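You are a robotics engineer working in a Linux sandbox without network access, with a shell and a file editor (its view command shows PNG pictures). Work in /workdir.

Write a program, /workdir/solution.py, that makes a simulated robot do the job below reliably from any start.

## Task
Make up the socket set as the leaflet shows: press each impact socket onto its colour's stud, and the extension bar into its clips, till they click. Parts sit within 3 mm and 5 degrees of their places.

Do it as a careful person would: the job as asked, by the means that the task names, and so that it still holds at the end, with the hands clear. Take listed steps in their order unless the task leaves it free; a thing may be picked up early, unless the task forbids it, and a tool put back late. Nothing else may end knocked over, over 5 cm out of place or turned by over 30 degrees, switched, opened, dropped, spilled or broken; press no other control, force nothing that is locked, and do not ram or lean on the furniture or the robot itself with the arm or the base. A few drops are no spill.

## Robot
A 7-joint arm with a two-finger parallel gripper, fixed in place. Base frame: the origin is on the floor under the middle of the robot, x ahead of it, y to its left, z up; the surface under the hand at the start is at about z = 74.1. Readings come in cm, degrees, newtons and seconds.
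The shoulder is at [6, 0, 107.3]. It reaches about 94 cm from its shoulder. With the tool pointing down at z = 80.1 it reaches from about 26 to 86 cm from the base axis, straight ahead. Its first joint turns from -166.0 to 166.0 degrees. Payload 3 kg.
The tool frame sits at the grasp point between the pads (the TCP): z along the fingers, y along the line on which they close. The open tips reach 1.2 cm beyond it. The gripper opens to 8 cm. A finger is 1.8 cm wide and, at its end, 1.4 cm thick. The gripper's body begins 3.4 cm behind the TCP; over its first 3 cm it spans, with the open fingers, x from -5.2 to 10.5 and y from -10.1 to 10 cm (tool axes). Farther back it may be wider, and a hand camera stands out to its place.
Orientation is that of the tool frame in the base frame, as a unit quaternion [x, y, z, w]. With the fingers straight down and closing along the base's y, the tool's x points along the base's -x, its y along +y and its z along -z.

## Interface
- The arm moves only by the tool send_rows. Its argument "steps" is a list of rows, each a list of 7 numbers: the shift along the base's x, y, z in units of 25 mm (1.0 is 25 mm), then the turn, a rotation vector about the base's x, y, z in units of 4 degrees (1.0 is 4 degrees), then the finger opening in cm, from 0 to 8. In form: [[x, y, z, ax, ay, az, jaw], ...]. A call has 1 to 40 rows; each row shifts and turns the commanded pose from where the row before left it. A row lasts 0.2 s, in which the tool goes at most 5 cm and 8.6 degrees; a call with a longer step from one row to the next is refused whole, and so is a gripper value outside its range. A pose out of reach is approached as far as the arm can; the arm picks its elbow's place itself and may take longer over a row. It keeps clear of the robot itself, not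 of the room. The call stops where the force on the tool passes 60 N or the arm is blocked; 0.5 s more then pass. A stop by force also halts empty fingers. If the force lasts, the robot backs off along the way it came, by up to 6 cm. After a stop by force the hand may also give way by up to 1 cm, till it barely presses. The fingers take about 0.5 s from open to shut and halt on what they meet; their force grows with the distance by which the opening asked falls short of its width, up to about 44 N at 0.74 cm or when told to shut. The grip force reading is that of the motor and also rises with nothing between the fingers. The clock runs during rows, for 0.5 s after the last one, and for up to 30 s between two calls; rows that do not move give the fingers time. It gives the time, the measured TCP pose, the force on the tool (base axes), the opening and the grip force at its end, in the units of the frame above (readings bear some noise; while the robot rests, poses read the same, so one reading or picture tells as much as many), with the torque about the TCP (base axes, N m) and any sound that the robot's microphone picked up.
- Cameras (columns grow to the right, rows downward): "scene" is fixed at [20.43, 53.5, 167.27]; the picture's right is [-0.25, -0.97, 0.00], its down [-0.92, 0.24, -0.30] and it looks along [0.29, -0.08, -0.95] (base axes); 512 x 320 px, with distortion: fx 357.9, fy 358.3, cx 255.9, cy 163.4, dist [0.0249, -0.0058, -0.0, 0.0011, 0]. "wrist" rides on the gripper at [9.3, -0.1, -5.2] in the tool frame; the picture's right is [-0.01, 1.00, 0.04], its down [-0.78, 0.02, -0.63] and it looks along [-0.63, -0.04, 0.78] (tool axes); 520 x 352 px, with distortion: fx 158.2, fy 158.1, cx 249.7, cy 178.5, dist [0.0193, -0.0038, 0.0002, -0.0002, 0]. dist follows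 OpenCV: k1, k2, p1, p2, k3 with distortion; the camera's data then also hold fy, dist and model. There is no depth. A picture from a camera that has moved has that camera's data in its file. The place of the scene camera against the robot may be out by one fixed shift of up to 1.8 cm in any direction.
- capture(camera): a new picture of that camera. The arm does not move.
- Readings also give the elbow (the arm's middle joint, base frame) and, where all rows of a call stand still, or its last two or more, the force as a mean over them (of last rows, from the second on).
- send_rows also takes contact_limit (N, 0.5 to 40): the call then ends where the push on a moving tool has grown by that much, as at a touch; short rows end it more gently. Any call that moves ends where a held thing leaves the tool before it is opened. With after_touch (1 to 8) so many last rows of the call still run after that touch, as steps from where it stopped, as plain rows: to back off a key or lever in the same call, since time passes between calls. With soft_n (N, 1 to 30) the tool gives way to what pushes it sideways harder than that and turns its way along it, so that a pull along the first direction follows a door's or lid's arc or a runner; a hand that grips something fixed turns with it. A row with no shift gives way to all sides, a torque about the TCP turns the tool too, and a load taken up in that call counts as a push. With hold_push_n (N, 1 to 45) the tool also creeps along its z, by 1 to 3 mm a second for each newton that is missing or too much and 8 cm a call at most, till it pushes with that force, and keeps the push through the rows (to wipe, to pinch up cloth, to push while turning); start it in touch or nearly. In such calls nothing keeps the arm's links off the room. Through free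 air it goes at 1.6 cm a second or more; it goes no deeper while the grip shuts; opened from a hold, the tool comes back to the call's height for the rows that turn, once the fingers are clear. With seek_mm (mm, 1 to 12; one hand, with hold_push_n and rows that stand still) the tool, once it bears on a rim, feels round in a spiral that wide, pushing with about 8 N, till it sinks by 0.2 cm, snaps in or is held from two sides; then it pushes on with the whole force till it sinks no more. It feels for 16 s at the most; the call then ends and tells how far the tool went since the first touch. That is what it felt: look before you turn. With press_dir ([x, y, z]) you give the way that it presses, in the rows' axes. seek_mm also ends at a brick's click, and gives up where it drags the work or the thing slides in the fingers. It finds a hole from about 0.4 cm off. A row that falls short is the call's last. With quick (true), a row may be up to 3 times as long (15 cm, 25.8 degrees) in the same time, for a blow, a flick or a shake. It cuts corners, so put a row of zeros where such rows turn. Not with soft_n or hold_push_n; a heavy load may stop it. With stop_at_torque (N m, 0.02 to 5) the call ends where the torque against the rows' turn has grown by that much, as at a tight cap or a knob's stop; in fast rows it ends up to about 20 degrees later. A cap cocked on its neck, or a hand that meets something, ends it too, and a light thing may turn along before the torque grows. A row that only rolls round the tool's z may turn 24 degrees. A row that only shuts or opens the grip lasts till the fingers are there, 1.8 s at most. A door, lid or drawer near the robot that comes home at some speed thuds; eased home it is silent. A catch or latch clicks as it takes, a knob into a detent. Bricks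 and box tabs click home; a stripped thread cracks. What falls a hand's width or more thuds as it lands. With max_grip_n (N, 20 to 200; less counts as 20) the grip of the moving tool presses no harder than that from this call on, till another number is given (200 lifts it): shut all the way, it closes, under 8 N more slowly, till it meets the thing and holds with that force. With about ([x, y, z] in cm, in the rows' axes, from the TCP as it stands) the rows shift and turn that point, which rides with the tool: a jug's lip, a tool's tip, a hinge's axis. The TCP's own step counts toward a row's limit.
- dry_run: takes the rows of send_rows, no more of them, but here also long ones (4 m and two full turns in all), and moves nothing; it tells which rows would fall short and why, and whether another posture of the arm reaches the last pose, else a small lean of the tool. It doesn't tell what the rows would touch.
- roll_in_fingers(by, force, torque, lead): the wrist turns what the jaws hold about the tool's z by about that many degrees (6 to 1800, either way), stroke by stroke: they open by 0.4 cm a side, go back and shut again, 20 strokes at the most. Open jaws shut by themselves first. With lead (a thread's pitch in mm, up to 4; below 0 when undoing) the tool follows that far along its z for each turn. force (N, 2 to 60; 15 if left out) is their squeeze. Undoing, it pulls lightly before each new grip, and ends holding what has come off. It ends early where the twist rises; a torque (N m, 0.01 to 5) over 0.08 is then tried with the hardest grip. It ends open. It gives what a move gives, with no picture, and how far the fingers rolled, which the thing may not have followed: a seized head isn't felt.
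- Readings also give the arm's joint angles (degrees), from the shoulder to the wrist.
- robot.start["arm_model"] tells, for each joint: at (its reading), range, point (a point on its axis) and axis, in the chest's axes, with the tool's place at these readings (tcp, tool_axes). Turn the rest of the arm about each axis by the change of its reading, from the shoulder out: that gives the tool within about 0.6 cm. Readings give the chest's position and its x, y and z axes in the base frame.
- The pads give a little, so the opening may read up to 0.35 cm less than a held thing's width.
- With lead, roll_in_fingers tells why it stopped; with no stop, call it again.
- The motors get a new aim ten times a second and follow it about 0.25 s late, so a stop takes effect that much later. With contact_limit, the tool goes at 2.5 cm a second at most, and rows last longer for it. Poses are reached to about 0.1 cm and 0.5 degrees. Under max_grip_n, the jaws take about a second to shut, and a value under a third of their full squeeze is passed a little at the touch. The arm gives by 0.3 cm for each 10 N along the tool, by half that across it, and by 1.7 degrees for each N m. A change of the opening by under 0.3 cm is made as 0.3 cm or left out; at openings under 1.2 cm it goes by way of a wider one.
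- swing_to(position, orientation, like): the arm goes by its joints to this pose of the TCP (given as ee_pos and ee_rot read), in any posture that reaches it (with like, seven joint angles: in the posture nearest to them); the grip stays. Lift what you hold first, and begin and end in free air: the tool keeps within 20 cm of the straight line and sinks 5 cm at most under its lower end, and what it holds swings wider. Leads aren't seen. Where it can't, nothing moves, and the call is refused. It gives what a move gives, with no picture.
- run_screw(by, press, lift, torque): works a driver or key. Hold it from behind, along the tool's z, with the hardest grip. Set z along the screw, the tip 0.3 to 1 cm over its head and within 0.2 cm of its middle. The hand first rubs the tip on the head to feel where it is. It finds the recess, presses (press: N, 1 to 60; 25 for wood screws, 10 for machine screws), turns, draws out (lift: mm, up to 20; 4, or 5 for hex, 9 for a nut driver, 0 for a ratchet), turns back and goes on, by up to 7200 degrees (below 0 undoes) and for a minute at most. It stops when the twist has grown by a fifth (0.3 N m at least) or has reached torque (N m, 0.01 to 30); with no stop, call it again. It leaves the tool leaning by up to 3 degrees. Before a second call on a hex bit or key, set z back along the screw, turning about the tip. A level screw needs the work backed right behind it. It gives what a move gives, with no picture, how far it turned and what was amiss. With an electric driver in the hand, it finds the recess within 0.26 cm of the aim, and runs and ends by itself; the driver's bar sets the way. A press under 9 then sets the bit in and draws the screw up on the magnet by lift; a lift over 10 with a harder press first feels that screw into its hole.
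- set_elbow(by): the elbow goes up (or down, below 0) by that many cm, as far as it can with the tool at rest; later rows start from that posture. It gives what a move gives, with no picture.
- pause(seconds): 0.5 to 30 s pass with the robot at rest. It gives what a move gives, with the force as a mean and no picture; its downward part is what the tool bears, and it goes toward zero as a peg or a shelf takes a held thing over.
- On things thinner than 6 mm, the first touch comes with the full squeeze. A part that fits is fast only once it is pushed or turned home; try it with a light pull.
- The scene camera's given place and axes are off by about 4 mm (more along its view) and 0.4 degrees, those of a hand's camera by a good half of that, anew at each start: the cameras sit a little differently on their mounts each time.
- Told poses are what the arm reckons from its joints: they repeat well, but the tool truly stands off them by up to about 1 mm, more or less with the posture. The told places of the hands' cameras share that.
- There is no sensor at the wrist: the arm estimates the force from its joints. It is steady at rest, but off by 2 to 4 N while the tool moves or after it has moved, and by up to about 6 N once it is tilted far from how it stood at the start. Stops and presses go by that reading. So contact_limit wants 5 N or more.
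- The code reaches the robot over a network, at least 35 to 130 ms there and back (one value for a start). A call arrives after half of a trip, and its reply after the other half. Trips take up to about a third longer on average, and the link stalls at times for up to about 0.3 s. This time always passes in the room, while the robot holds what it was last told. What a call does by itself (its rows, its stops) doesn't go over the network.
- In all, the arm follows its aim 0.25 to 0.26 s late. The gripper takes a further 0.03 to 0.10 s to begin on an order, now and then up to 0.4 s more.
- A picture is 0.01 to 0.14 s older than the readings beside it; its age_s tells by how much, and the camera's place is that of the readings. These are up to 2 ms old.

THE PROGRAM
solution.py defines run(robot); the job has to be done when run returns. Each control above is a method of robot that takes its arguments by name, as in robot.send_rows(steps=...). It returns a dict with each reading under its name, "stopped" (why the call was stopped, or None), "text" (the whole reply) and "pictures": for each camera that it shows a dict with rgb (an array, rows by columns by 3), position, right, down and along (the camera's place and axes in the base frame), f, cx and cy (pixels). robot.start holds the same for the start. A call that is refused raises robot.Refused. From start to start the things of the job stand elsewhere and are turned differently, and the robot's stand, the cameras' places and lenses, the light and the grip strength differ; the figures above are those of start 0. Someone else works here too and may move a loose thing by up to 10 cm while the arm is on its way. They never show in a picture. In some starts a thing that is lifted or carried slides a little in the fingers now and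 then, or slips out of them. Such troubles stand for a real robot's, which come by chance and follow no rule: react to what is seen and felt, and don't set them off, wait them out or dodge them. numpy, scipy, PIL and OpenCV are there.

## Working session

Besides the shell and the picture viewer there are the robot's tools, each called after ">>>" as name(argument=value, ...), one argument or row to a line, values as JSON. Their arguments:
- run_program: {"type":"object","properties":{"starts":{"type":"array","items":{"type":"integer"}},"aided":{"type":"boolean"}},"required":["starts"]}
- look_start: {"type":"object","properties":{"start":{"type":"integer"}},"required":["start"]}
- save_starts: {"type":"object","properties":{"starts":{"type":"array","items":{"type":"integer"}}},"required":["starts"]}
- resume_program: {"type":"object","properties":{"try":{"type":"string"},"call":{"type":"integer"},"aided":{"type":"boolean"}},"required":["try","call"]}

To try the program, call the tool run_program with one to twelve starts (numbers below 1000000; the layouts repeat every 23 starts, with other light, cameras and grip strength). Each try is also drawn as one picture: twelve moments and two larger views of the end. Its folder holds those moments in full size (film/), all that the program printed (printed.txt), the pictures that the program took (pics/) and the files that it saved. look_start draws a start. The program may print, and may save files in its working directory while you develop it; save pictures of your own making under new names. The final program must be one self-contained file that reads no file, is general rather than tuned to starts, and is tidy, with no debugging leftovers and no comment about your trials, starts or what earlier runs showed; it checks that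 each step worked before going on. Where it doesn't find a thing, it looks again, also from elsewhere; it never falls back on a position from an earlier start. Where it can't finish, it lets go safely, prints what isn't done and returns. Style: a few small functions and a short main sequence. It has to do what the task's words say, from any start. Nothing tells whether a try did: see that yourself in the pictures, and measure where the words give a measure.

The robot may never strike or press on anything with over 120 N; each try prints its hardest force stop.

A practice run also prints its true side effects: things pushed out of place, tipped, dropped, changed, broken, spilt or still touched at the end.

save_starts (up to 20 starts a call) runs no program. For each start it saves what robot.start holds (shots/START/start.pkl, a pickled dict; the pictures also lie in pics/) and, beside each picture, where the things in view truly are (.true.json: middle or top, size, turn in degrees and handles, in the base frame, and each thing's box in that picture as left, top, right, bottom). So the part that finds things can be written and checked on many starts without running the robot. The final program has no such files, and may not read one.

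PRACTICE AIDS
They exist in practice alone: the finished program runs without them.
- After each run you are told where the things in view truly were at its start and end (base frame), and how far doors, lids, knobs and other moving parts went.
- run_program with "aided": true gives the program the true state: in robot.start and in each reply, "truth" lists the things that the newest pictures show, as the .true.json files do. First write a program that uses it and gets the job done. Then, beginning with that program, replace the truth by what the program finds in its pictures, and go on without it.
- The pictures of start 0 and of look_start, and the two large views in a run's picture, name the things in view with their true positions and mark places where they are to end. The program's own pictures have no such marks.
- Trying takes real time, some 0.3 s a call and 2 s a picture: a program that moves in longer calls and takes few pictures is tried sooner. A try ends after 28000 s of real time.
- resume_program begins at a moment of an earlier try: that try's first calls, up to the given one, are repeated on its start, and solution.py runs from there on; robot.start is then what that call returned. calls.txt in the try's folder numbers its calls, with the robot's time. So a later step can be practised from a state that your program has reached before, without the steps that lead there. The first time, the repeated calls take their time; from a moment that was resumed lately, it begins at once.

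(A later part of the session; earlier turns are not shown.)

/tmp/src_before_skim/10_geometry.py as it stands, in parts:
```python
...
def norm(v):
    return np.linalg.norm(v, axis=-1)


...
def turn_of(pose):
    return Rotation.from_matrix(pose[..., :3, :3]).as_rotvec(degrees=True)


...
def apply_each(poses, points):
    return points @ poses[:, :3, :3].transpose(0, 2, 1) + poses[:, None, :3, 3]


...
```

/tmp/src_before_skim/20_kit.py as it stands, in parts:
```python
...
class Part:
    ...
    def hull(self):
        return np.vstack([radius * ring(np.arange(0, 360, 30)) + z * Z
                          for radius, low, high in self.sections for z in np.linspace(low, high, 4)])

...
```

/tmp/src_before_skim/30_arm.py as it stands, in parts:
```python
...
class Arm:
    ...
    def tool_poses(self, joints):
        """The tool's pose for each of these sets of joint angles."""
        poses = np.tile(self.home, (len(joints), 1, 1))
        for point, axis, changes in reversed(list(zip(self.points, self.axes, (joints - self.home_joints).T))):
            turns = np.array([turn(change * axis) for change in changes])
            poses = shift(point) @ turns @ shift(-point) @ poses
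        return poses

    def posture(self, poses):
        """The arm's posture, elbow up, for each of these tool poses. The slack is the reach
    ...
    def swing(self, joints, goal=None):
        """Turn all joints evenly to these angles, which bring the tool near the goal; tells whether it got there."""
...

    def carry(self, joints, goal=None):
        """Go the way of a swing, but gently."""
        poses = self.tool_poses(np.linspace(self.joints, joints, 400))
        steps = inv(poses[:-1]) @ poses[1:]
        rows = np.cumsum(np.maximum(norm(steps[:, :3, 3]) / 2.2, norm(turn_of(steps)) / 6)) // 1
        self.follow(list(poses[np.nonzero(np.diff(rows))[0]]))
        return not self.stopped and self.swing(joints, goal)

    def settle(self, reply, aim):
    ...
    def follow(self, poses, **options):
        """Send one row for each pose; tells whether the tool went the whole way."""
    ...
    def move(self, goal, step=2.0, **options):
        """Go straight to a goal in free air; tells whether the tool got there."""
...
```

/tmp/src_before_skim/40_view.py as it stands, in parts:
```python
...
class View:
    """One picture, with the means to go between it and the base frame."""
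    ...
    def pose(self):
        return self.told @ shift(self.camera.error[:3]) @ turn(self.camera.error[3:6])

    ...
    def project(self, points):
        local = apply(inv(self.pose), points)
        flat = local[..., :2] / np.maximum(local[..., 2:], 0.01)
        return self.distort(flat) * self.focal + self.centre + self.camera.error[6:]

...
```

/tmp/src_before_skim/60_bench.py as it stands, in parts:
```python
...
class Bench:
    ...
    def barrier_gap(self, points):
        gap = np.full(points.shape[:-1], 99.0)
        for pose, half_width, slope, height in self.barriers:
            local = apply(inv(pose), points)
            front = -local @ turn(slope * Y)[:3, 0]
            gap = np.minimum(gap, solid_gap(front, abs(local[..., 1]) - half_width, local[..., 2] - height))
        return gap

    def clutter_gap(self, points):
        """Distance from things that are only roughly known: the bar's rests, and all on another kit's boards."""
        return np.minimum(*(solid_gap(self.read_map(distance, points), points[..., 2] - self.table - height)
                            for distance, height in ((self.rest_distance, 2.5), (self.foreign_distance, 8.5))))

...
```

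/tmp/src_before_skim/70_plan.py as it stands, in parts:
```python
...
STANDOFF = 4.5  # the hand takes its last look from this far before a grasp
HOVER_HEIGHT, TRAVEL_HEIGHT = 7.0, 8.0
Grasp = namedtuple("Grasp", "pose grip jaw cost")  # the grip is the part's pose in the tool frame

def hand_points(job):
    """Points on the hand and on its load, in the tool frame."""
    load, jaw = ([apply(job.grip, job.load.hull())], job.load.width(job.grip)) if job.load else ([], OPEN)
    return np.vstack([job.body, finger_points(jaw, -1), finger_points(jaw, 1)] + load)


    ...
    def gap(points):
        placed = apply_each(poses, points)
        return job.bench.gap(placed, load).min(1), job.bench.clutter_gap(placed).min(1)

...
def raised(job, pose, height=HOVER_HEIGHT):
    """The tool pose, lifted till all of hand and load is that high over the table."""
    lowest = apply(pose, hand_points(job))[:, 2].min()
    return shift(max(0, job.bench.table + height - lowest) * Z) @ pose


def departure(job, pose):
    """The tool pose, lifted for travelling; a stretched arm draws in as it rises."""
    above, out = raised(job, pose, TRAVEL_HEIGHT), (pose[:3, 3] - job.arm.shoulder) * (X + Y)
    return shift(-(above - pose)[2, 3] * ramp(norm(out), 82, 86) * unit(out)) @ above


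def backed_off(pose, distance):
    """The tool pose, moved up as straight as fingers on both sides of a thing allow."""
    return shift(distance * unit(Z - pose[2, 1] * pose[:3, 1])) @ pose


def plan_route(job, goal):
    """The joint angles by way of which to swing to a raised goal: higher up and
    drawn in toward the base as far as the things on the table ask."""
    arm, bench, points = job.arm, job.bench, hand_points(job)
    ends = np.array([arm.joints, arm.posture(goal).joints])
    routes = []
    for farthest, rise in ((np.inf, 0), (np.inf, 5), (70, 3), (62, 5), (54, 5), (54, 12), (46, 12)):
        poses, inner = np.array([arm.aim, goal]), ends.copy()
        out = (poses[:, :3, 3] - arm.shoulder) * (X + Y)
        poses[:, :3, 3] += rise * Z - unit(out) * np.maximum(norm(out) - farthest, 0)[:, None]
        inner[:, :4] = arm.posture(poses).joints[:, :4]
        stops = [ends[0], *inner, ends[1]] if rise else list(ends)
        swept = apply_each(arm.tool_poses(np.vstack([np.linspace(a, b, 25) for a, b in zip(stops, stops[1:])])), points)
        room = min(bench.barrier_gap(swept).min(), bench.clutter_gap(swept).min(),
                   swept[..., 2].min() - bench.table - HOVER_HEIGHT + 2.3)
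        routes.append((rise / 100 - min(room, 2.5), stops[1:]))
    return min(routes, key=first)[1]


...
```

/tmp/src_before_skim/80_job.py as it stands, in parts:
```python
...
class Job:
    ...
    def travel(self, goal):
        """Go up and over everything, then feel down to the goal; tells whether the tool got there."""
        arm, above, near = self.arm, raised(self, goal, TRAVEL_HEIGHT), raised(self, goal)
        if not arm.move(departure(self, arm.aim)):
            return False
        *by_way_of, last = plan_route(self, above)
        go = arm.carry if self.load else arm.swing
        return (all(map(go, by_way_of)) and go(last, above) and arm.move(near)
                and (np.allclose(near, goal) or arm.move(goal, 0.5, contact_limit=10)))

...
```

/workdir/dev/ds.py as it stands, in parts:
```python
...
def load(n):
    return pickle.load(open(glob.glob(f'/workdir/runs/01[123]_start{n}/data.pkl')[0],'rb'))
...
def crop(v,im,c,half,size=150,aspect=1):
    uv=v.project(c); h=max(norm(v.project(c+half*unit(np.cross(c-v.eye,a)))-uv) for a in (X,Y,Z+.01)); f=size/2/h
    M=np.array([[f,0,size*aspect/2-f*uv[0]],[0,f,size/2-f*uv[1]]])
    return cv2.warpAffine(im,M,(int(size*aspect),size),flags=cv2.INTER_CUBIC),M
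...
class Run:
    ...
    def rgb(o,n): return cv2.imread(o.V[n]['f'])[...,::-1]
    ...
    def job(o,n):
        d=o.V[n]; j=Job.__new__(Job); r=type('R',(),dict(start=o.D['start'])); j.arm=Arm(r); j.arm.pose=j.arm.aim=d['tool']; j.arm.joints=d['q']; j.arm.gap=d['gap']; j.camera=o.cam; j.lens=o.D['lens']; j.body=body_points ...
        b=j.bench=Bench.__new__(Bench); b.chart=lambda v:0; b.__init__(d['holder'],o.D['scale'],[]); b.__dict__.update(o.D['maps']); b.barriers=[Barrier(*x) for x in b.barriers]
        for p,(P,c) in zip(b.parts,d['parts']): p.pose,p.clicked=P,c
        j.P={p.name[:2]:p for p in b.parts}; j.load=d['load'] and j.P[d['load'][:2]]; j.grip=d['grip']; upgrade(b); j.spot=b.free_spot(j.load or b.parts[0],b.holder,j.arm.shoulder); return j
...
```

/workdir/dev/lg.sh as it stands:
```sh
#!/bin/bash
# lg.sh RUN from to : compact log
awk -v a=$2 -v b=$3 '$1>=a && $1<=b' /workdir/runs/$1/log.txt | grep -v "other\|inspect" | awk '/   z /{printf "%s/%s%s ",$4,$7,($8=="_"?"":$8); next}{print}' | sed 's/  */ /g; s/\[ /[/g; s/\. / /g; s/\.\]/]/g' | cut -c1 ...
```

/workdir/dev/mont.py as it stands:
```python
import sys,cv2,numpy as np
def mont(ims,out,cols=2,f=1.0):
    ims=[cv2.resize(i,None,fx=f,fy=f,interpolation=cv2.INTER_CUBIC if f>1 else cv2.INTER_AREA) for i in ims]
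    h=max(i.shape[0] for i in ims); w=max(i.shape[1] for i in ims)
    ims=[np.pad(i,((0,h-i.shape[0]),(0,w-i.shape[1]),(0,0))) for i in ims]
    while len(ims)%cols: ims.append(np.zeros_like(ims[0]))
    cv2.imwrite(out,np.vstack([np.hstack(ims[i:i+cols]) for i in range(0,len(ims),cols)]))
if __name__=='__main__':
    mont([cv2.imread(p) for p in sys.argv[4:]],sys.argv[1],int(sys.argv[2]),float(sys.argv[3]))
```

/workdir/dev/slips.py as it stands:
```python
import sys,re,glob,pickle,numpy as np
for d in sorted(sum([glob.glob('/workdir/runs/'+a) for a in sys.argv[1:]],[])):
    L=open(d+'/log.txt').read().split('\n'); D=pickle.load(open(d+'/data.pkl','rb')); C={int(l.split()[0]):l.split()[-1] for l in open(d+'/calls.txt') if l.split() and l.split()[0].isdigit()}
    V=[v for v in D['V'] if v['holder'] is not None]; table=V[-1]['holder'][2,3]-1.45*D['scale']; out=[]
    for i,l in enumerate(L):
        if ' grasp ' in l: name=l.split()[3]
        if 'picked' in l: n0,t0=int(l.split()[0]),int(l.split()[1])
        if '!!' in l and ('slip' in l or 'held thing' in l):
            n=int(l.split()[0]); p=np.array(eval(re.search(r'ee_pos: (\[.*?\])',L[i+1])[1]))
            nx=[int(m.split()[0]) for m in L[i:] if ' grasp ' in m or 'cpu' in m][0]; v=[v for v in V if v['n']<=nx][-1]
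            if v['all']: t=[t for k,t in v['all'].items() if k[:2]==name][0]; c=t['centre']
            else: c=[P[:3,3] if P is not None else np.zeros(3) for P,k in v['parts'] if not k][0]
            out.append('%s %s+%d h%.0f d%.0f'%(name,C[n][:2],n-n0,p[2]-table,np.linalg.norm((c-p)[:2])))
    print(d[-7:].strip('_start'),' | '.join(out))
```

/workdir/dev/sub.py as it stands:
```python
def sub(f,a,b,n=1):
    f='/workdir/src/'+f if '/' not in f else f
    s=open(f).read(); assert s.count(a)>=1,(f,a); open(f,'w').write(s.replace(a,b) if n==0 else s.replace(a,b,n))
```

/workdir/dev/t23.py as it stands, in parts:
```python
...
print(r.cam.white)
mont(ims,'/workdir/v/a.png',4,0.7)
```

```bash
cd /workdir/dev && python - <<'E'
from sub import sub
sub('70_plan.py','''HOVER_HEIGHT, TRAVEL_HEIGHT = 7.0, 8.0
''','''CARRY_HEIGHT, HOVER_HEIGHT, TRAVEL_HEIGHT = 3, 7, 8  # of the lowest point of hand and load, over the table
''')
sub('70_plan.py','''def departure(job, pose):
    """The tool pose, lifted for travelling; a stretched arm draws in as it rises."""
    above, out = raised(job, pose, TRAVEL_HEIGHT), (pose[:3, 3] - job.arm.shoulder) * (X + Y)
''','''def clear_heights(job, poses_at):
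    """How low hand and load can safely be, for each of the tool poses that the function gives at a height."""
    heights, clear = TRAVEL_HEIGHT, True
    for height in range(TRAVEL_HEIGHT - 1, CARRY_HEIGHT - 1, -1):
        swept = apply_each(np.array(poses_at(height)), hand_points(job))
        clear &= np.minimum(job.bench.gap(swept), job.bench.clutter_gap(swept)).min(1) > 1.8
        heights = np.where(clear, height, heights)
    return heights


def departure(job, pose):
    """The tool pose, lifted for travelling; a stretched arm draws in as it rises."""
    height = clear_heights(job, lambda height: [raised(job, pose, height)])[0] if job.load else TRAVEL_HEIGHT
    above, out = raised(job, pose, height), (pose[:3, 3] - job.arm.shoulder) * (X + Y)
''')
sub('70_plan.py','''def plan_route(job, goal):''','''def keep_low(job, path):
    """The path of joint angles, with the shoulder set so that the load has not far to fall."""
    def at(heights):
        joints = path.copy()
        for _ in range(2):
            poses = arm.tool_poses(joints)
            excess = apply_each(poses, hand_points(job))[..., 2].min(1) - job.bench.table - heights
            joints[:, 1] += np.degrees(excess / norm(poses[:, :2, 3] - arm.shoulder[:2]))
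        return joints

    arm = job.arm
    heights = np.r_[clear_heights(job, lambda height: arm.tool_poses(at(height)))[:-1], TRAVEL_HEIGHT]
    gone = np.r_[0, np.cumsum(norm(np.diff(apply_each(arm.tool_poses(path), job.body), axis=0)).max(1))]
    return np.vstack([path[0], at((heights - abs(gone - gone[:, None]) / 3).max(1))[1:-1], path[-1]])


def plan_route(job, goal):''')
sub('70_plan.py','''        swept = apply_each(arm.tool_poses(np.vstack([np.linspace(a, b, 25) for a, b in zip(stops, stops[1:])])), points)
        room = min(bench.barrier_gap(swept).min(), bench.clutter_gap(swept).min(),
                   swept[..., 2].min() - bench.table - HOVER_HEIGHT + 2.3)
''','''        path = np.vstack([np.linspace(a, b, 30) for a, b in zip(stops, stops[1:])])
        if job.load:
            stops = path = keep_low(job, path)
        swept = apply_each(arm.tool_poses(path), points)
        room = min(bench.barrier_gap(swept).min(), bench.clutter_gap(swept).min(),
                   swept[..., 2].min() - bench.table - (0 if job.load else HOVER_HEIGHT - 2.3))
''')
sub('80_job.py','''        *by_way_of, last = plan_route(self, above)
        go = arm.carry if self.load else arm.swing
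        return (all(map(go, by_way_of)) and go(last, above) and arm.move(near)
''','''        route = plan_route(self, above)
        under_way = arm.carry(route) if self.load else all(map(arm.swing, route[:-1]))
        return (under_way and arm.swing(route[-1], above) and arm.move(near)
''')
sub('30_arm.py','''    def carry(self, joints, goal=None):
        """Go the way of a swing, but gently."""
        poses = self.tool_poses(np.linspace(self.joints, joints, 400))
''','''    def carry(self, route):
        """Go gently where these joint angles lead the tool; tells whether nothing stopped it."""
        poses = self.tool_poses(np.vstack(np.linspace([self.joints, *route[:-1]], route, 16, axis=1)))
''')
sub('30_arm.py','''        return not self.stopped and self.swing(joints, goal)
''','''        return not self.stopped
''')
E
grep -n "carry\|plan_route" ../src/*.py | cut -c1-150
```

```text
../src/30_arm.py:122:    def carry(self, route):
../src/50_edges.py:14:def carry(pose, outlines):
../src/52_holder.py:36:    return np.concatenate([carry(shift([x, y, 0]), [arc(radius + DISC_MARGIN, 0, np.arange(0, 360, 12))])
../src/52_holder.py:52:        return carry(holder, [shape * [[size], [1]]])
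../src/52_holder.py:93:    shape += [carry(part.seat, [part_outline(part, apply(inv(pose @ part.seat), view.eye), False)[::2]])
../src/52_holder.py:99:    values, on_edge = fit_outline([view], lambda values, _: carry(placed(values), shape), np.zeros(3),
../src/54_parts.py:132:    values, on_edge = fit_outline(views, lambda values, view: carry(placed(values), [shapes[view]]), np.zeros(6),
../src/54_parts.py:147:                outlines = np.concatenate([carry(pose @ turn(roll * Z), [polygon(*shape, end)]) for roll in rolls])
../src/60_bench.py:110:                (depth, yaw), _ = fit_outline(views, lambda v, _: carry(middle @ shift(v[0] * X) @ turn(v[1] * Z), edge),
../src/70_plan.py:91:def plan_route(job, goal):
../src/80_job.py:29:        route = plan_route(self, above)
../src/80_job.py:30:        under_way = arm.carry(route) if self.load else all(map(arm.swing, route[:-1]))
```

```bash
cd /workdir/dev && python - <<'E'
from sub import sub
sub('70_plan.py','''        routes.append((rise / 100 - min(room, 2.5), stops[1:]))
    return min(routes, key=first)[1]
''','''        routes.append((room - rise / 100, stops[1:]))
        if room > 2.5:
            break
    return max(routes, key=first)[1]
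''')
sub('80_job.py','''        under_way = arm.carry(route) if self.load else all(map(arm.swing, route[:-1]))
''','''        if self.load:
            under_way = arm.carry(route) or (not arm.stopped and arm.move(raised(self, arm.aim, TRAVEL_HEIGHT)))
        else:
            under_way = all(map(arm.swing, route[:-1]))
''')
sub('30_arm.py','''tells whether nothing stopped it."""''','''tells whether it went the whole way."""''')
sub('30_arm.py','''        self.follow(list(poses[np.nonzero(np.diff(rows))[0]]))
        return not self.stopped
''','''        return self.follow(list(poses[np.nonzero(np.diff(rows))[0]]))
''')
E
cd .. && dev/build.sh dev/log.py && cd dev && cat > t28.py <<'E'
from ds import *
for pat in sys.argv[1:]:
    r=Run(pat); ns=list(r.V)
    for a,b in zip(ns,ns[1:]):
        if not r.V[b].get('load') or r.V[a].get('load'): continue
        j=r.job(b); arm=j.arm; t=time.process_time(); s=backed_off(r.V[a]['tool'],-2.5)
        arm.aim=departure(j,s); arm.joints=arm.posture(arm.aim).joints
        route=plan_route(j,raised(j,r.V[b]['tool'],8)); t=time.process_time()-t
        got=[]; arm.follow=lambda p:got.extend(p); arm.carry(route); P=np.array([arm.aim]+got)
        sw=apply_each(P,hand_points(j)); h=sw[...,2].min(1)-j.bench.table; hl=apply_each(P@j.grip,j.load.hull())[...,2].min(1)-j.bench.table
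        st=inv(P[:-1])@P[1:]
        print(b,j.load.name[:2],'t%.1f n%d'%(t,len(route)),'gap %.1f cl %.1f'%(j.bench.gap(sw).min(),j.bench.clutter_gap(sw).min()),'step %.1f %.1f'%((norm(st[:,:3,3]).max(),norm(turn_of(st)).max()) if len(st) else (0,0)),''.join('%x'%min(15,round(x)) for x in hl))
E
python t28.py 040_start43 041_start57
```

```text
63 24 t0.1 n29 gap 2.1 cl 7.1 step 2.3 5.1 3333456776678
85 24 t0.1 n29 gap 2.1 cl 14.4 step 2.2 3.6 533333333334567
121 24 t0.1 n29 gap 3.0 cl 6.2 step 0.5 6.1 333333344444444444444455666778
153 24 t0.1 n29 gap 2.1 cl 17.0 step 2.3 0.5 333333333333456678
215 22 t0.1 n29 gap 2.1 cl 20.9 step 2.2 5.5 34567888
274 30 t0.5 n89 gap 1.9 cl 10.6 step 2.4 3.8 3345666665556666678887765433333333345689b
298 30 t0.1 n29 gap 2.1 cl 10.1 step 2.3 1.7 3345566544333333445677
359 27 t0.1 n29 gap 2.1 cl 33.7 step 2.2 0.9 3444567788
424 17 t0.1 n29 gap 2.1 cl 14.3 step 2.4 5.0 33333333333345678
488 17 t0.1 n29 gap 3.0 cl 11.0 step 1.4 6.4 333333444444444455566779
519 17 t0.1 n29 gap 1.8 cl 10.2 step 0.5 6.6 33333333333444454444333333334455566778
549 17 t0.1 n29 gap 3.0 cl 17.3 step 2.2 2.0 3345678
571 17 t0.1 n29 gap 2.1 cl 15.4 step 2.3 1.9 333334556788888
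644 15 t0.1 n29 gap 1.6 cl 19.6 step 2.4 4.6 33334554333455667788888876654333345678
695 15 t0.1 n29 gap 3.0 cl 13.8 step 2.1 1.6 357
728 15 t0.1 n29 gap 3.0 cl 11.4 step 0.9 6.4 3333333333444444444555666778
753 15 t0.1 n29 gap 3.0 cl 15.5 step 0.8 6.3 33333333333333344556677
791 15 t0.1 n29 gap 2.8 cl 10.2 step 0.5 6.6 333333333444444444444444333333344555667788
821 15 t0.1 n29 gap 3.0 cl 17.4 step 2.3 1.4 357
840 15 t0.1 n29 gap 3.0 cl 14.0 step 2.3 1.5 357
862 15 t0.1 n29 gap 2.1 cl 14.2 step 2.3 3.6 333333333345678888
922 21 t0.1 n29 gap 2.1 cl 7.8 step 2.2 2.5 333345677
958 21 t0.1 n29 gap 2.8 cl 6.1 step 0.4 6.2 333333344444444444444455566778
990 21 t0.1 n29 gap 2.1 cl 13.3 step 2.4 3.1 3333333333333345667888888
1059 19 t0.1 n29 gap 1.6 cl 10.3 step 2.4 4.6 3334567777776788887765443333345678
1092 19 t0.1 n29 gap 2.1 cl 15.6 step 2.3 3.7 3333333333334566788887
1153 ex t0.1 n29 gap 2.1 cl 43.3 step 1.8 6.1 3333333456677
63 24 t0.1 n29 gap 2.5 cl 23.9 step 2.2 1.0 334556666678
117 22 t0.1 n29 gap 2.0 cl 4.9 step 2.2 2.0 5433456678
172 30 t0.1 n29 gap 2.1 cl 34.0 step 2.3 4.2 3333333345667
227 27 t1.5 n29 gap 1.9 cl 2.4 step 2.3 1.5 33333455677788888
282 17 t0.1 n29 gap 2.1 cl 5.9 step 0.9 6.3 555443333333444455566778
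314 17 t0.1 n29 gap 2.1 cl 2.7 step 2.2 3.8 33333345667
355 15 t0.1 n29 gap 2.0 cl 39.5 step 2.2 1.3 3578
378 15 t0.1 n29 gap 2.1 cl 37.1 step 1.6 6.1 4433445678
419 15 t0.1 n29 gap 2.1 cl 41.1 step 0.8 6.3 3333333333333455677
448 15 t0.1 n29 gap 1.9 cl 21.2 step 2.2 1.8 334556777777777
496 21 t0.1 n29 gap 2.2 cl 20.1 step 2.3 1.4 347
518 21 t0.1 n29 gap 2.1 cl 9.2 step 1.2 6.2 3333334456678
553 21 t0.1 n29 gap 2.1 cl 5.4 step 0.5 6.5 3333333444444445555666778
585 21 t0.1 n29 gap 1.9 cl 6.2 step 2.3 0.9 33345567777777678
637 19 t0.1 n29 gap 2.3 cl 21.3 step 2.3 6.1 33444445656678
693 19 t0.1 n29 gap 3.0 cl 44.1 step 2.5 3.7 3468
748 19 t0.1 n29 gap 3.0 cl 36.2 step 1.6 6.1 3333334456778
777 19 t0.1 n29 gap 3.0 cl 11.9 step 2.1 6.4 3333333333333345667
808 19 t0.1 n29 gap 1.9 cl 5.5 step 2.3 3.1 33334567777777
856 ex t0.1 n29 gap 2.1 cl 27.8 step 2.3 0.8 333344566677
```

>>> run_program(
  starts=[42,43,44,48,50,53,57,58,60,61],
  aided=true,
)

```text
start 42: the program ran to its end; ended at 1308 s after 1155 calls; force stops 0; side effects: none; picture: runs/042_start42/film.png
truly, at the start (base frame, cm): socket holder middle [57.8, 41.2, 74.9], turned -51.0 degrees; fifteen-millimetre impact socket middle [77.6, 15.4, 75.3], turned -27.0 degrees; seventeen-millimetre impact socket middle [48.6, 60.3, 75.3], turned 45.0 degrees; nineteen-millimetre impact socket middle [82.1, 19.0, 75.5], turned -108.0 degrees; twenty-one-millimetre impact socket middle [29.4, 56.2, 75.6], turned 107.0 degrees; twenty-two-millimetre impact socket middle [38.7, 41.0, 75.1], turned -26.0 degrees; twenty-four-millimetre impact socket middle [64.0, 13.7, 76.1], turned -152.0 degrees; twenty-seven-millimetre impact socket middle [40.1, 29.5, 75.2], turned -23.0 degrees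; thirty-millimetre impact socket middle [87.9, 13.9, 75.2], turned -102.0 degrees; long extension bar middle [68.2, 16.2, 75.7], turned -49.0 degrees; socket set parts board middle [74.8, 21.9, 74.3], turned -49.0 degrees
truly, at the end (base frame, cm): socket holder middle [57.7, 41.0, 74.9], turned -50.0 degrees; fifteen-millimetre impact socket middle [51.6, 47.8, 76.5], turned 129.0 degrees; seventeen-millimetre impact socket middle [55.4, 43.1, 76.6], turned -137.0 degrees; nineteen-millimetre impact socket middle [59.3, 38.4, 76.5], turned -141.0 degrees; twenty-one-millimetre impact socket middle [63.1, 33.8, 76.5], turned -142.0 degrees; twenty-two-millimetre impact socket middle [56.3, 51.6, 76.5], turned -53.0 degrees; twenty-four-millimetre impact socket middle [60.1, 47.0, 76.6], turned -137.0 degrees; twenty-seven-millimetre impact socket middle [64.0, 42.3, 76.6], turned -51.0 degrees; thirty-millimetre impact socket middle [67.8, 37.6, 76.6], turned 40.0 degrees; long extension bar middle [53.0, 37.2, 76.2], turned -50.0 degrees; socket set parts board middle [36.8, 59.6, 73.5], turned -55.0 degrees; socket set parts board middle [74.7, 21.8, 74.3], turned -49.0 degrees
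All eight sockets and the extension bar have clicked home.
451:press_home 17 True True 467:nopick 15 621:slip 786:slip 916:press_home ex False False 990:press_home ex False False 1066:press_home ex False False 1151:press_home ex True True

start 43: the program ran to its end; ended at 1417 s after 1110 calls; force stops 0; side effects: none; picture: runs/042_start43/film.png
truly, at the start (base frame, cm): socket holder middle [70.9, 13.1, 75.9], turned -5.0 degrees; fifteen-millimetre impact socket middle [77.3, -21.0, 75.3], turned -152.0 degrees; seventeen-millimetre impact socket middle [80.2, 26.7, 75.3], turned -23.0 degrees; nineteen-millimetre impact socket middle [76.7, -12.2, 76.3], turned -138.0 degrees; twenty-one-millimetre impact socket middle [57.5, 45.6, 76.5], turned 129.0 degrees; twenty-two-millimetre impact socket middle [73.4, 28.7, 76.0], turned -129.0 degrees; twenty-four-millimetre impact socket middle [66.4, 43.6, 77.0], turned -127.0 degrees; twenty-seven-millimetre impact socket middle [80.6, -0.2, 77.0], turned 170.0 degrees; thirty-millimetre impact socket middle [94.4, -9.2, 76.1], turned 32.0 degrees; long extension bar middle [63.1, -9.2, 76.5], turned -80.0 degrees; socket set parts board middle [71.4, -7.8, 75.2], turned -80.0 degrees
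truly, at the end (base frame, cm): socket holder middle [71.0, 13.1, 75.9], turned -5.0 degrees; fifteen-millimetre impact socket middle [62.2, 13.4, 77.4], turned 86.0 degrees; seventeen-millimetre impact socket middle [68.0, 12.9, 77.4], turned -94.0 degrees; nineteen-millimetre impact socket middle [73.8, 12.4, 77.4], turned -95.0 degrees; twenty-one-millimetre impact socket middle [79.7, 12.0, 77.4], turned 175.0 degrees; twenty-two-millimetre impact socket middle [62.7, 19.2, 77.4], turned -94.0 degrees; twenty-four-millimetre impact socket middle [68.5, 18.7, 77.5], turned 175.0 degrees; twenty-seven-millimetre impact socket middle [74.3, 18.3, 77.5], turned 176.0 degrees; thirty-millimetre impact socket middle [80.1, 17.8, 77.5], turned -94.0 degrees; long extension bar middle [70.5, 7.3, 77.1], turned -4.0 degrees; socket set parts board middle [71.4, -7.8, 75.2], turned -80.0 degrees
All eight sockets and the extension bar have clicked home.
183:slip 246:slip 268:slip 500:noentry 78.60 573:slip 814:slip 824:miss 19 849:survey 930:slip

start 44: the program ran to its end; ended at 999 s after 742 calls; force stops 1, the hardest at 72 N; side effects: none; picture: runs/042_start44/film.png
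truly, at the start (base frame, cm): socket holder middle [66.5, -12.7, 75.6], turned -107.0 degrees; fifteen-millimetre impact socket middle [72.1, -28.9, 75.9], turned 81.0 degrees; seventeen-millimetre impact socket middle [48.8, -3.8, 75.0], turned -127.0 degrees; nineteen-millimetre impact socket middle [47.0, -32.2, 75.2], turned 131.0 degrees; twenty-one-millimetre impact socket middle [71.8, 12.4, 76.2], turned 101.0 degrees; twenty-two-millimetre impact socket middle [74.5, 23.7, 75.7], turned -109.0 degrees; twenty-four-millimetre impact socket middle [51.6, -46.6, 75.7], turned 5.0 degrees; twenty-seven-millimetre impact socket middle [69.2, 19.2, 76.6], turned 134.0 degrees; thirty-millimetre impact socket middle [70.0, -50.4, 75.7], turned 156.0 degrees; long extension bar middle [57.0, -34.6, 76.2], turned -96.0 degrees
truly, at the end (base frame, cm): socket holder middle [66.5, -12.7, 75.6], turned -107.0 degrees; fifteen-millimetre impact socket middle [68.6, -4.6, 77.0], turned -106.0 degrees; seventeen-millimetre impact socket middle [66.9, -9.9, 77.0], turned -15.0 degrees; nineteen-millimetre impact socket middle [65.3, -15.3, 77.0], turned -106.0 degrees; twenty-one-millimetre impact socket middle [63.7, -20.6, 77.0], turned -107.0 degrees; twenty-two-millimetre impact socket middle [73.9, -6.2, 77.0], turned -109.0 degrees; twenty-four-millimetre impact socket middle [72.3, -11.6, 77.1], turned 73.0 degrees; twenty-seven-millimetre impact socket middle [70.7, -16.9, 77.1], turned 73.0 degrees; thirty-millimetre impact socket middle [69.0, -22.3, 77.1], turned 162.0 degrees; long extension bar middle [61.1, -11.1, 76.7], turned -107.0 degrees; socket set parts board middle [70.4, 12.2, 74.3], turned -111.0 degrees; socket set parts board middle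 [64.9, -35.5, 74.9], turned -96.0 degrees
All eight sockets and the extension bar have clicked home.
169:slip 171:slip 275:STOP passed its limit at 72 N (th 313:slip

start 48: the program ran to its end; ended at 1025 s after 773 calls; force stops 0; side effects: none; picture: runs/042_start48/film.png
truly, at the start (base frame, cm): socket holder middle [64.8, 0.0, 76.5], turned -107.0 degrees; fifteen-millimetre impact socket middle [77.7, -11.0, 75.9], turned 111.0 degrees; seventeen-millimetre impact socket middle [80.0, 26.5, 76.0], turned -35.0 degrees; nineteen-millimetre impact socket middle [54.1, 25.0, 77.0], turned 0.0 degrees; twenty-one-millimetre impact socket middle [61.4, 34.0, 77.1], turned 165.0 degrees; twenty-two-millimetre impact socket middle [73.9, -26.1, 77.5], turned 137.0 degrees; twenty-four-millimetre impact socket middle [46.9, -4.4, 76.7], turned -72.0 degrees; twenty-seven-millimetre impact socket middle [57.6, -20.6, 77.6], turned 116.0 degrees; thirty-millimetre impact socket middle [47.5, -18.0, 76.7], turned 88.0 degrees; long extension bar middle [66.7, 30.2, 77.2], turned 111.0 degrees; socket set parts board middle [59.0, 27.4, 75.9], turned 111.0 degrees; shaft cap middle [61.4, 47.5, 76.3], turned -106.0 degrees; pump crank middle [55.2, 55.4, 78.7], turned -106.0 degrees; priming stopper middle [62.0, 53.1, 76.8], turned -106.0 degrees; wing nut middle [69.4, 44.9, 76.6], turned -111.0 degrees; wing nut middle [67.9, 50.5, 76.6], turned -136.0 degrees
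truly, at the end (base frame, cm): socket holder middle [59.7, -4.1, 76.5], turned -106.0 degrees; fifteen-millimetre impact socket middle [61.6, 4.2, 78.0], turned -106.0 degrees; seventeen-millimetre impact socket middle [60.1, -1.3, 78.0], turned -15.0 degrees; nineteen-millimetre impact socket middle [58.5, -6.8, 78.0], turned -14.0 degrees; twenty-one-millimetre impact socket middle [57.0, -12.3, 78.0], turned 165.0 degrees; twenty-two-millimetre impact socket middle [67.1, 2.7, 78.0], turned 163.0 degrees; twenty-four-millimetre impact socket middle [65.6, -2.8, 78.1], turned -14.0 degrees; twenty-seven-millimetre impact socket middle [64.0, -8.3, 78.1], turned 164.0 degrees; thirty-millimetre impact socket middle [62.5, -13.8, 78.1], turned 74.0 degrees; long extension bar middle [54.2, -2.6, 77.7], turned -106.0 degrees; socket set parts board middle [64.0, -27.7, 75.2], turned 82.0 degrees; socket set parts board middle [58.9, 27.4, 75.9], turned 111.0 degrees
All eight sockets and the extension bar have clicked home.
40:nocalib 54:posture 65:survey 371:slip

start 50: the program ran to its end; ended at 937 s after 690 calls; force stops 0; side effects: none; picture: runs/042_start50/film.png
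truly, at the start (base frame, cm): socket holder middle [60.8, 29.5, 74.9], turned -152.0 degrees; fifteen-millimetre impact socket middle [51.5, 15.1, 74.3], turned -164.0 degrees; seventeen-millimetre impact socket middle [78.4, 23.8, 74.4], turned 15.0 degrees; nineteen-millimetre impact socket middle [72.7, -5.7, 74.5], turned -174.0 degrees; twenty-one-millimetre impact socket middle [47.1, 41.9, 74.6], turned 49.0 degrees; twenty-two-millimetre impact socket middle [50.2, 50.8, 75.8], turned -96.0 degrees; twenty-four-millimetre impact socket middle [91.2, 1.4, 75.1], turned 106.0 degrees; twenty-seven-millimetre impact socket middle [63.8, 47.3, 75.9], turned -28.0 degrees; thirty-millimetre impact socket middle [54.6, 5.0, 75.5], turned -48.0 degrees; long extension bar middle [61.8, 5.5, 75.0], turned 152.0 degrees; socket set parts board middle [61.6, 53.6, 73.6], turned -57.0 degrees
truly, at the end (base frame, cm): socket holder middle [60.8, 29.5, 74.9], turned -152.0 degrees; fifteen-millimetre impact socket middle [67.9, 33.7, 76.3], turned -62.0 degrees; seventeen-millimetre impact socket middle [63.1, 31.1, 76.3], turned -63.0 degrees; nineteen-millimetre impact socket middle [58.2, 28.6, 76.4], turned -152.0 degrees; twenty-one-millimetre impact socket middle [53.3, 26.0, 76.3], turned -151.0 degrees; twenty-two-millimetre impact socket middle [70.5, 28.8, 76.3], turned -63.0 degrees; twenty-four-millimetre impact socket middle [65.6, 26.2, 76.5], turned -152.0 degrees; twenty-seven-millimetre impact socket middle [60.7, 23.7, 76.4], turned -63.0 degrees; thirty-millimetre impact socket middle [55.9, 21.1, 76.4], turned 28.0 degrees; long extension bar middle [58.3, 34.4, 76.0], turned -152.0 degrees; socket set parts board middle [69.8, 6.0, 74.3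], turned -86.0 degrees; socket set parts board middle [61.6, 53.6, 73.6], turned -57.0 degrees
All eight sockets and the extension bar have clicked home.

start 53: the program ran to its end; ended at 935 s after 663 calls; force stops 0; side effects: none; picture: runs/042_start53/film.png
truly, at the start (base frame, cm): socket holder middle [61.2, 9.5, 75.1], turned -73.0 degrees; fifteen-millimetre impact socket middle [65.2, -18.4, 75.4], turned 169.0 degrees; seventeen-millimetre impact socket middle [70.6, 27.7, 75.4], turned -131.0 degrees; nineteen-millimetre impact socket middle [64.8, -26.2, 74.7], turned 177.0 degrees; twenty-one-millimetre impact socket middle [60.5, 37.2, 75.7], turned -39.0 degrees; twenty-two-millimetre impact socket middle [77.5, -0.7, 75.2], turned 111.0 degrees; twenty-four-millimetre impact socket middle [89.0, -17.3, 75.3], turned 108.0 degrees; twenty-seven-millimetre impact socket middle [45.3, 34.5, 76.2], turned -145.0 degrees; thirty-millimetre impact socket middle [76.5, -18.5, 76.2], turned -128.0 degrees; long extension bar middle [56.2, -14.6, 75.2], turned -28.0 degrees; socket set parts board middle [64.0, -13.8, 74.5], turned -85.0 degrees
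truly, at the end (base frame, cm): socket holder middle [61.2, 9.5, 75.1], turned -73.0 degrees; fifteen-millimetre impact socket middle [58.4, 17.3, 76.6], turned -163.0 degrees; seventeen-millimetre impact socket middle [60.0, 12.1, 76.6], turned 17.0 degrees; nineteen-millimetre impact socket middle [61.7, 6.8, 76.6], turned -165.0 degrees; twenty-one-millimetre impact socket middle [63.3, 1.5, 76.6], turned -75.0 degrees; twenty-two-millimetre impact socket middle [63.7, 19.0, 76.6], turned 106.0 degrees; twenty-four-millimetre impact socket middle [65.3, 13.7, 76.7], turned -163.0 degrees; twenty-seven-millimetre impact socket middle [67.0, 8.4, 76.7], turned -163.0 degrees; thirty-millimetre impact socket middle [68.6, 3.1, 76.6], turned -73.0 degrees; long extension bar middle [55.9, 7.9, 76.3], turned -73.0 degrees; socket set parts board middle [64.0, -13.8, 74.5], turned -85.0 degrees; socket set parts board middle [60.2, 36.0, 73.8], turned -112.0 degrees
All eight sockets and the extension bar have clicked home.
130:slip 132:nopick 22 149:slip 151:nopick 22 497:slip 620:slip

start 57: the program ran to its end; ended at 536 s after 376 calls; force stops 0; side effects: none; picture: runs/042_start57/film.png
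truly, at the start (base frame, cm): socket holder middle [66.7, -10.0, 74.9], turned -99.0 degrees; fifteen-millimetre impact socket middle [54.6, -25.0, 75.2], turned -179.0 degrees; seventeen-millimetre impact socket middle [57.8, 12.8, 75.2], turned -31.0 degrees; nineteen-millimetre impact socket middle [51.6, -17.7, 74.5], turned -95.0 degrees; twenty-one-millimetre impact socket middle [55.0, 8.1, 75.5], turned -40.0 degrees; twenty-two-millimetre impact socket middle [71.2, 16.0, 75.9], turned -26.0 degrees; twenty-four-millimetre impact socket middle [48.3, -8.2, 75.1], turned -106.0 degrees; twenty-seven-millimetre impact socket middle [68.1, 20.3, 76.0], turned 149.0 degrees; thirty-millimetre impact socket middle [59.6, -44.0, 75.1], turned 30.0 degrees; long extension bar middle [48.5, -30.8, 75.6], turned -95.0 degrees; socket set parts board middle [56.6, -31.5, 74.3], turned -95.0 degrees
truly, at the end (base frame, cm): socket holder middle [66.5, -10.0, 74.9], turned -99.0 degrees; fifteen-millimetre impact socket middle [54.6, -25.0, 75.2], turned -179.0 degrees; seventeen-millimetre impact socket middle [57.8, 12.8, 75.3], turned -31.0 degrees; nineteen-millimetre impact socket middle [51.6, -17.7, 74.5], turned -95.0 degrees; twenty-one-millimetre impact socket middle [55.0, 8.0, 75.5], turned -39.0 degrees; twenty-two-millimetre impact socket middle [83.7, 6.2, 74.7], turned 74.0 degrees; twenty-four-millimetre impact socket middle [72.1, -8.0, 76.4], turned -98.0 degrees; twenty-seven-millimetre impact socket middle [68.1, 20.4, 76.0], turned 149.0 degrees; thirty-millimetre impact socket middle [59.6, -44.0, 75.1], turned 30.0 degrees; long extension bar middle [48.5, -30.8, 75.6], turned -95.0 degrees; pump crank middle [61.0, 41.5, 77.1], turned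 -117.0 degrees
Stopped: the 22 mm socket was not found. Not fitted: 22 mm socket, 30 mm socket, 27 mm socket, 17 mm socket, 15 mm socket, 21 mm socket, 19 mm socket, extension bar.
55:nopick 24 132:slip 133:slip 152:slip 163:miss 22 177:posture 188:survey 206:miss 22 220:miss 22 234:miss 22 247:miss 22 266:miss 22 359:posture

start 58: the program ran to its end; ended at 990 s after 685 calls; force stops 0; side effects: none; picture: runs/042_start58/film.png
truly, at the start (base frame, cm): socket holder middle [35.9, 52.3, 76.4], turned 61.0 degrees; fifteen-millimetre impact socket middle [26.4, 78.9, 76.8], turned 44.0 degrees; seventeen-millimetre impact socket middle [44.9, 69.5, 75.9], turned 1.0 degrees; nineteen-millimetre impact socket middle [78.3, 49.3, 76.0], turned -114.0 degrees; twenty-one-millimetre impact socket middle [17.2, 75.1, 77.1], turned -32.0 degrees; twenty-two-millimetre impact socket middle [50.7, 37.2, 77.4], turned 60.0 degrees; twenty-four-millimetre impact socket middle [76.7, 35.8, 76.6], turned 29.0 degrees; twenty-seven-millimetre impact socket middle [56.7, 46.9, 77.6], turned -52.0 degrees; thirty-millimetre impact socket middle [27.7, 71.0, 77.6], turned -75.0 degrees; long extension bar middle [33.0, 80.7, 77.1], turned 128.0 degrees
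truly, at the end (base frame, cm): socket holder middle [36.0, 52.3, 76.4], turned 61.0 degrees; fifteen-millimetre impact socket middle [31.9, 44.3, 78.0], turned -30.0 degrees; seventeen-millimetre impact socket middle [34.8, 49.5, 78.1], turned -31.0 degrees; nineteen-millimetre impact socket middle [37.8, 54.7, 78.0], turned -28.0 degrees; twenty-one-millimetre impact socket middle [40.7, 59.9, 78.0], turned 154.0 degrees; twenty-two-millimetre impact socket middle [26.7, 47.2, 78.1], turned 150.0 degrees; twenty-four-millimetre impact socket middle [29.6, 52.4, 78.2], turned 60.0 degrees; twenty-seven-millimetre impact socket middle [32.6, 57.7, 78.1], turned -29.0 degrees; thirty-millimetre impact socket middle [35.5, 62.9, 78.1], turned -120.0 degrees; long extension bar middle [41.2, 49.4, 77.7], turned 60.0 degrees; socket set parts board middle [55.9, 40.1, 75.0], turned 142.0 degrees
All eight sockets and the extension bar have clicked home.
315:nopick 15 434:slip

start 60: the program ran to its end; ended at 913 s after 703 calls; force stops 0; side effects: none; picture: runs/042_start60/film.png
truly, at the start (base frame, cm): socket holder middle [56.0, 46.3, 75.7], turned -42.0 degrees; fifteen-millimetre impact socket middle [55.7, 64.0, 75.2], turned 5.0 degrees; seventeen-millimetre impact socket middle [44.9, 39.3, 75.2], turned -153.0 degrees; nineteen-millimetre impact socket middle [64.0, 13.9, 76.2], turned 140.0 degrees; twenty-one-millimetre impact socket middle [28.1, 56.3, 76.4], turned 73.0 degrees; twenty-two-millimetre impact socket middle [68.0, 15.1, 76.7], turned 22.0 degrees; twenty-four-millimetre impact socket middle [64.1, 56.3, 75.9], turned -134.0 degrees; twenty-seven-millimetre impact socket middle [60.0, 22.8, 76.8],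 turned -97.0 degrees; thirty-millimetre impact socket middle [32.4, 68.4, 76.8], turned 85.0 degrees; long extension bar middle [39.9, 65.3, 75.8], turned 51.0 degrees; socket set parts board middle [67.1, 24.2, 74.4], turned 138.0 degrees; socket set parts board middle [35.2, 62.8, 75.1], turned 127.0 degrees
truly, at the end (base frame, cm): socket holder middle [56.1, 46.3, 75.7], turned -42.0 degrees; fifteen-millimetre impact socket middle [49.3, 51.9, 77.2], turned 50.0 degrees; seventeen-millimetre impact socket middle [53.6, 48.0, 77.2], turned -42.0 degrees; nineteen-millimetre impact socket middle [58.0, 44.0, 77.2], turned -132.0 degrees; twenty-one-millimetre impact socket middle [62.3, 40.1, 77.4], turned -42.0 degrees; twenty-two-millimetre impact socket middle [53.2, 56.3, 77.2], turned 138.0 degrees; twenty-four-millimetre impact socket middle [57.6, 52.3, 77.3], turned -133.0 degrees; twenty-seven-millimetre impact socket middle [61.9, 48.4, 77.3], turned -42.0 degrees; thirty-millimetre impact socket middle [66.2, 44.4, 77.3], turned 47.0 degrees; long extension bar middle [52.1, 42.0, 76.9], turned -42.0 degrees; socket set parts board middle [67.0, 24.3, 74.4], turned 138.0 degrees; socket set parts board middle [35.2, 62.8, 75.1], turned 127.0 degrees
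All eight sockets and the extension bar have clicked home.
110:press_home 24 True True 161:miss 30 495:slip 521:STOP changed by as much as was as 522:noentry 78.23 699:press_home ex True True

start 61: the program ran to its end; ended at 941 s after 708 calls; force stops 0; side effects: none; picture: runs/042_start61/film.png
truly, at the start (base frame, cm): socket holder middle [65.7, 8.8, 75.7], turned -90.0 degrees; fifteen-millimetre impact socket middle [74.6, -27.9, 75.2], turned -85.0 degrees; seventeen-millimetre impact socket middle [80.1, 2.5, 75.2], turned -38.0 degrees; nineteen-millimetre impact socket middle [54.4, -3.5, 75.3], turned 50.0 degrees; twenty-one-millimetre impact socket middle [74.6, 28.5, 75.5], turned -99.0 degrees; twenty-two-millimetre impact socket middle [62.4, -12.9, 76.6], turned 7.0 degrees; twenty-four-millimetre impact socket middle [49.7, 8.6, 75.9], turned -49.0 degrees; twenty-seven-millimetre impact socket middle [75.7, -12.7, 76.7], turned 134.0 degrees; thirty-millimetre impact socket middle [54.2, 38.3, 76.7], turned 60.0 degrees; long extension bar middle [63.1, 34.0, 75.8], turned -28.0 degrees; socket set parts board middle [55.6, 34.5, 75.1], turned 89.0 degrees; pump crank middle [55.7, 54.9, 78.2], turned -84.0 degrees; shaft cap middle [63.9, 50.1, 75.6], turned -84.0 degrees; priming stopper middle [62.5, 55.3, 76.0], turned -84.0 degrees; knurled gland ring middle [61.0, 61.2, 75.5], turned -84.0 degrees; wing nut middle [71.8, 50.6, 75.8], turned -89.0 degrees
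truly, at the end (base frame, cm): socket holder middle [65.5, 8.8, 75.7], turned -90.0 degrees; fifteen-millimetre impact socket middle [65.2, 16.9, 77.1], turned -180.0 degrees; seventeen-millimetre impact socket middle [65.2, 11.5, 77.1], turned -178.0 degrees; nineteen-millimetre impact socket middle [65.1, 6.1, 77.1], turned -180.0 degrees; twenty-one-millimetre impact socket middle [65.1, 0.7, 77.1], turned -1.0 degrees; twenty-two-millimetre impact socket middle [70.6, 16.8, 77.1], turned -2.0 degrees; twenty-four-millimetre impact socket middle [70.5, 11.5, 77.2], turned -91.0 degrees; twenty-seven-millimetre impact socket middle [70.5, 6.1, 77.2], turned 180.0 degrees; thirty-millimetre impact socket middle [70.5, 0.7, 77.2], turned 0.0 degrees; long extension bar middle [60.1, 8.8, 76.8], turned -90.0 degrees; socket set parts board middle [55.6, 34.5, 75.1], turned 89.0 degrees; socket set parts board middle [69.7, -16.5, 74.5], turned 96.0 degrees
All eight sockets and the extension bar have clicked home.
```

```bash
cd /workdir; cd dev; python slips.py '042*'; ./lg.sh 042_start57 120 270 140 | grep -v "look" | head -36; python - <<'E'
from ds import *
r=Run('042_start57'); c=np.array([83.7,6.2,74.7]); j=r.job(163); print(j.bench.barrier_gap(c[None]),[(b.pose[:3,3],b.half_width) for b in j.bench.barriers])
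ims=[]
for n,d in r.V.items():
    if n<155: continue
    v=View(dict(d['pic'],rgb=r.rgb(n)),r.cam); uv=v.project(c)
    if 0<uv[0]<520 and 0<uv[1]<290 and norm(v.eye-c)<45:
        im=crop(v,np.ascontiguousarray(r.rgb(n)[...,::-1]),c,9,220)[0]; cv2.putText(im,'%d d%d'%(n,norm(v.eye-c)),(3,14),0,.5,(0,255,255)); ims.append(im)
mont(ims[:15],'/workdir/v/a.png',5)
E
```

```text
42 21 se+2 h8 d6 | ex se+2 h9 d4
43 30 se+2 h6 d1 | 30 se+7 h10 d1 | 30 se+2 h8 d2 | 15 se+7 h10 d3 | 19 se+2 h9 d35 | 19 se+2 h11 d7
44 30 se+1 h6 d0 | 30 se+3 h6 d0 | 17 se+2 h6 d1
48 17 se+4 h10 d0
50 
53 22 se+40 h5 d0 | 22 se+59 h5 d0 | 19 se+2 h9 d5 | ex se+2 h9 d4
57 22 se+7 h10 d0 | 22 se+8 h10 d0 | 22 se+2 h11 d14
58 21 se+2 h9 d8
60 21 se+2 h7 d6
61 
122 172 pre 0.92 [-0.03 -0.02 0.04] [71.2 16 75.9] ax[0.01 0 1 ] err[0.05 0.01 -0.04] tilt 0
125 182 picked gap 3.13 of 3.07
131 188 hand 0.92 [0.02 -0 -0.13] ang 0.19 roll -0.05 [73.2 -2.5 82.2] ax[0 -0.01 1 ] err[-0.04 0 0.01] tilt 0
131 188 holder 0.98 [-0.12 0.04] yaw -98.94 [-0.01 -0 ] -99.00
131 188 holder 0.98 [-0.12 0.04] yaw -98.94 [-0.01 -0 ] -99.00
132 190 !! slip
132 190 time_s: 189.8 ee_pos: [72.98, -2.45, 83.03] ee_rot: [0.744, -0.668, 0.002, 0.003] ft_force: [1.5, 0.6, 2.5] torque: [-0.14, 0.08, -0
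83.03/2 133 190 !! slip
133 190 time_s: 190.5 ee_pos: [72.99, -2.44, 83.03] ee_rot: [0.744, -0.668, 0.002, 0.003] ft_force: [1.5, 0.6, 2.5] mean force: [1.49, 0.62,
139 196 id 22 1 0.57 [72.9 -2.5 77.4] ax[-0.06 0.01 1 ] err[-0.05 0.05 -0.01] tilt 3
143 200 id 22 2 0.49 [72.8 -2.5 77.4] ax[-0.06 0.01 1 ] err[-0.07 0.01 0.04] tilt 3
143 200 grasp 22 0.14 jaw 4.67 [-2.1 66.8 78.6 -0.5 -3.4 104.6] grip [0 0 1.14] [-0 0 -1] spot [48 23.2 73.16] 0.51
147 209 pre 0.95 [-0 -0 0] [72.8 -2.5 77.4] ax[-0.06 0.01 1 ] err[-0.07 0.01 0.04] tilt 3
150 218 picked gap 3.13 of 3.07
152 221 !! slip
152 221 time_s: 220.6 ee_pos: [73.06, -2.47, 83.86] ee_rot: [0.875, -0.484, 0.006, -0.005] ft_force: [-0.4, -0.5, 0.8] torque: [-0.05, -0.05
158 226 id 22 1 0.00 [73.1 -2.4 75.2] ax[0 0 1] err[-10.61 -8.65 0.46] tilt 90
163 233 id 22 2 0.00 [73.1 -2.4 75.2] ax[0 0 1] err[-10.61 -8.65 0.46] tilt 90
163 233 id 22 1 0.00 [71.1 -3.7 75.8] ax[0.85 0.5 0.19] err[-12.59 -9.87 1.14] tilt 90
163 233 !! miss 22
177 250 !! posture
177 250 [-45 3 0 118 0 69 0] [-32 3 -14 118 1 69 -1]
188 261 !! survey
193 267 id 22 1 0.06 [83.3 6 75.4] ax[0.5 -0.28 0.82] err[-0.35 -0.15 0.68] tilt 90
197 273 id 22 2 0.00 [83.3 6 75.4] ax[0.5 -0.28 0.82] err[-0.35 -0.15 0.68] tilt 90
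197 273 id 22 1 0.00 [83.3 6 75.4] ax[0.5 -0.28 0.82] err[-0.35 -0.15 0.68] tilt 90
202 282 id 22 2 0.00 [83.3 6 75.4] ax[0.5 -0.28 0.82] err[-0.35 -0.15 0.68] tilt 90
202 282 id 22 1 0.03 [83.2 5.6 75.2] ax[0.75 -0.28 0.59] err[-0.54 -0.57 0.46] tilt 90
206 287 id 22 2 0.00 [83.2 5.6 75.2] ax[0.75 -0.28 0.59] err[-0.54 -0.57 0.46] tilt 90
206 287 id 22 1 0.00 [83.2 5.6 75.2] ax[0.75 -0.28 0.59] err[-0.54 -0.57 0.46] tilt 90
206 287 !! miss 22
212 295 id 22 1 0.00 [65.4 20.3 76.6] ax[-0.92 0.37 0.13] err[-18.27 14.06 1.93] tilt 90
220 308 id 22 2 0.00 [67.7 18.8 75.8] ax[0.05 0.62 0.78] err[-16.01 12.57 1.07] tilt 90
220 308 id 22 1 0.01 [59.1 12.4 75.3] ax[0.48 -0.87 -0.13] err[-24.56 6.22 0.64] tilt 90
220 308 !! miss 22
226 322 id 22 1 0.01 [52.7 -25.1 75 ] ax[0.97 0.26 -0 ] err[-31.01 -31.26 0.34] tilt 90
[1.35] [(array([ 57.4 , -62.2 ,  73.16]), 200), (array([ 83.06, -12.33,  73.16]), np.float64(19.800000000000278)), (array([89.94, 59.75, 73.16]), np.float64(15.00000000000021)), (array([106.4 ,   9.2 ,  73.16]), 200)]
```

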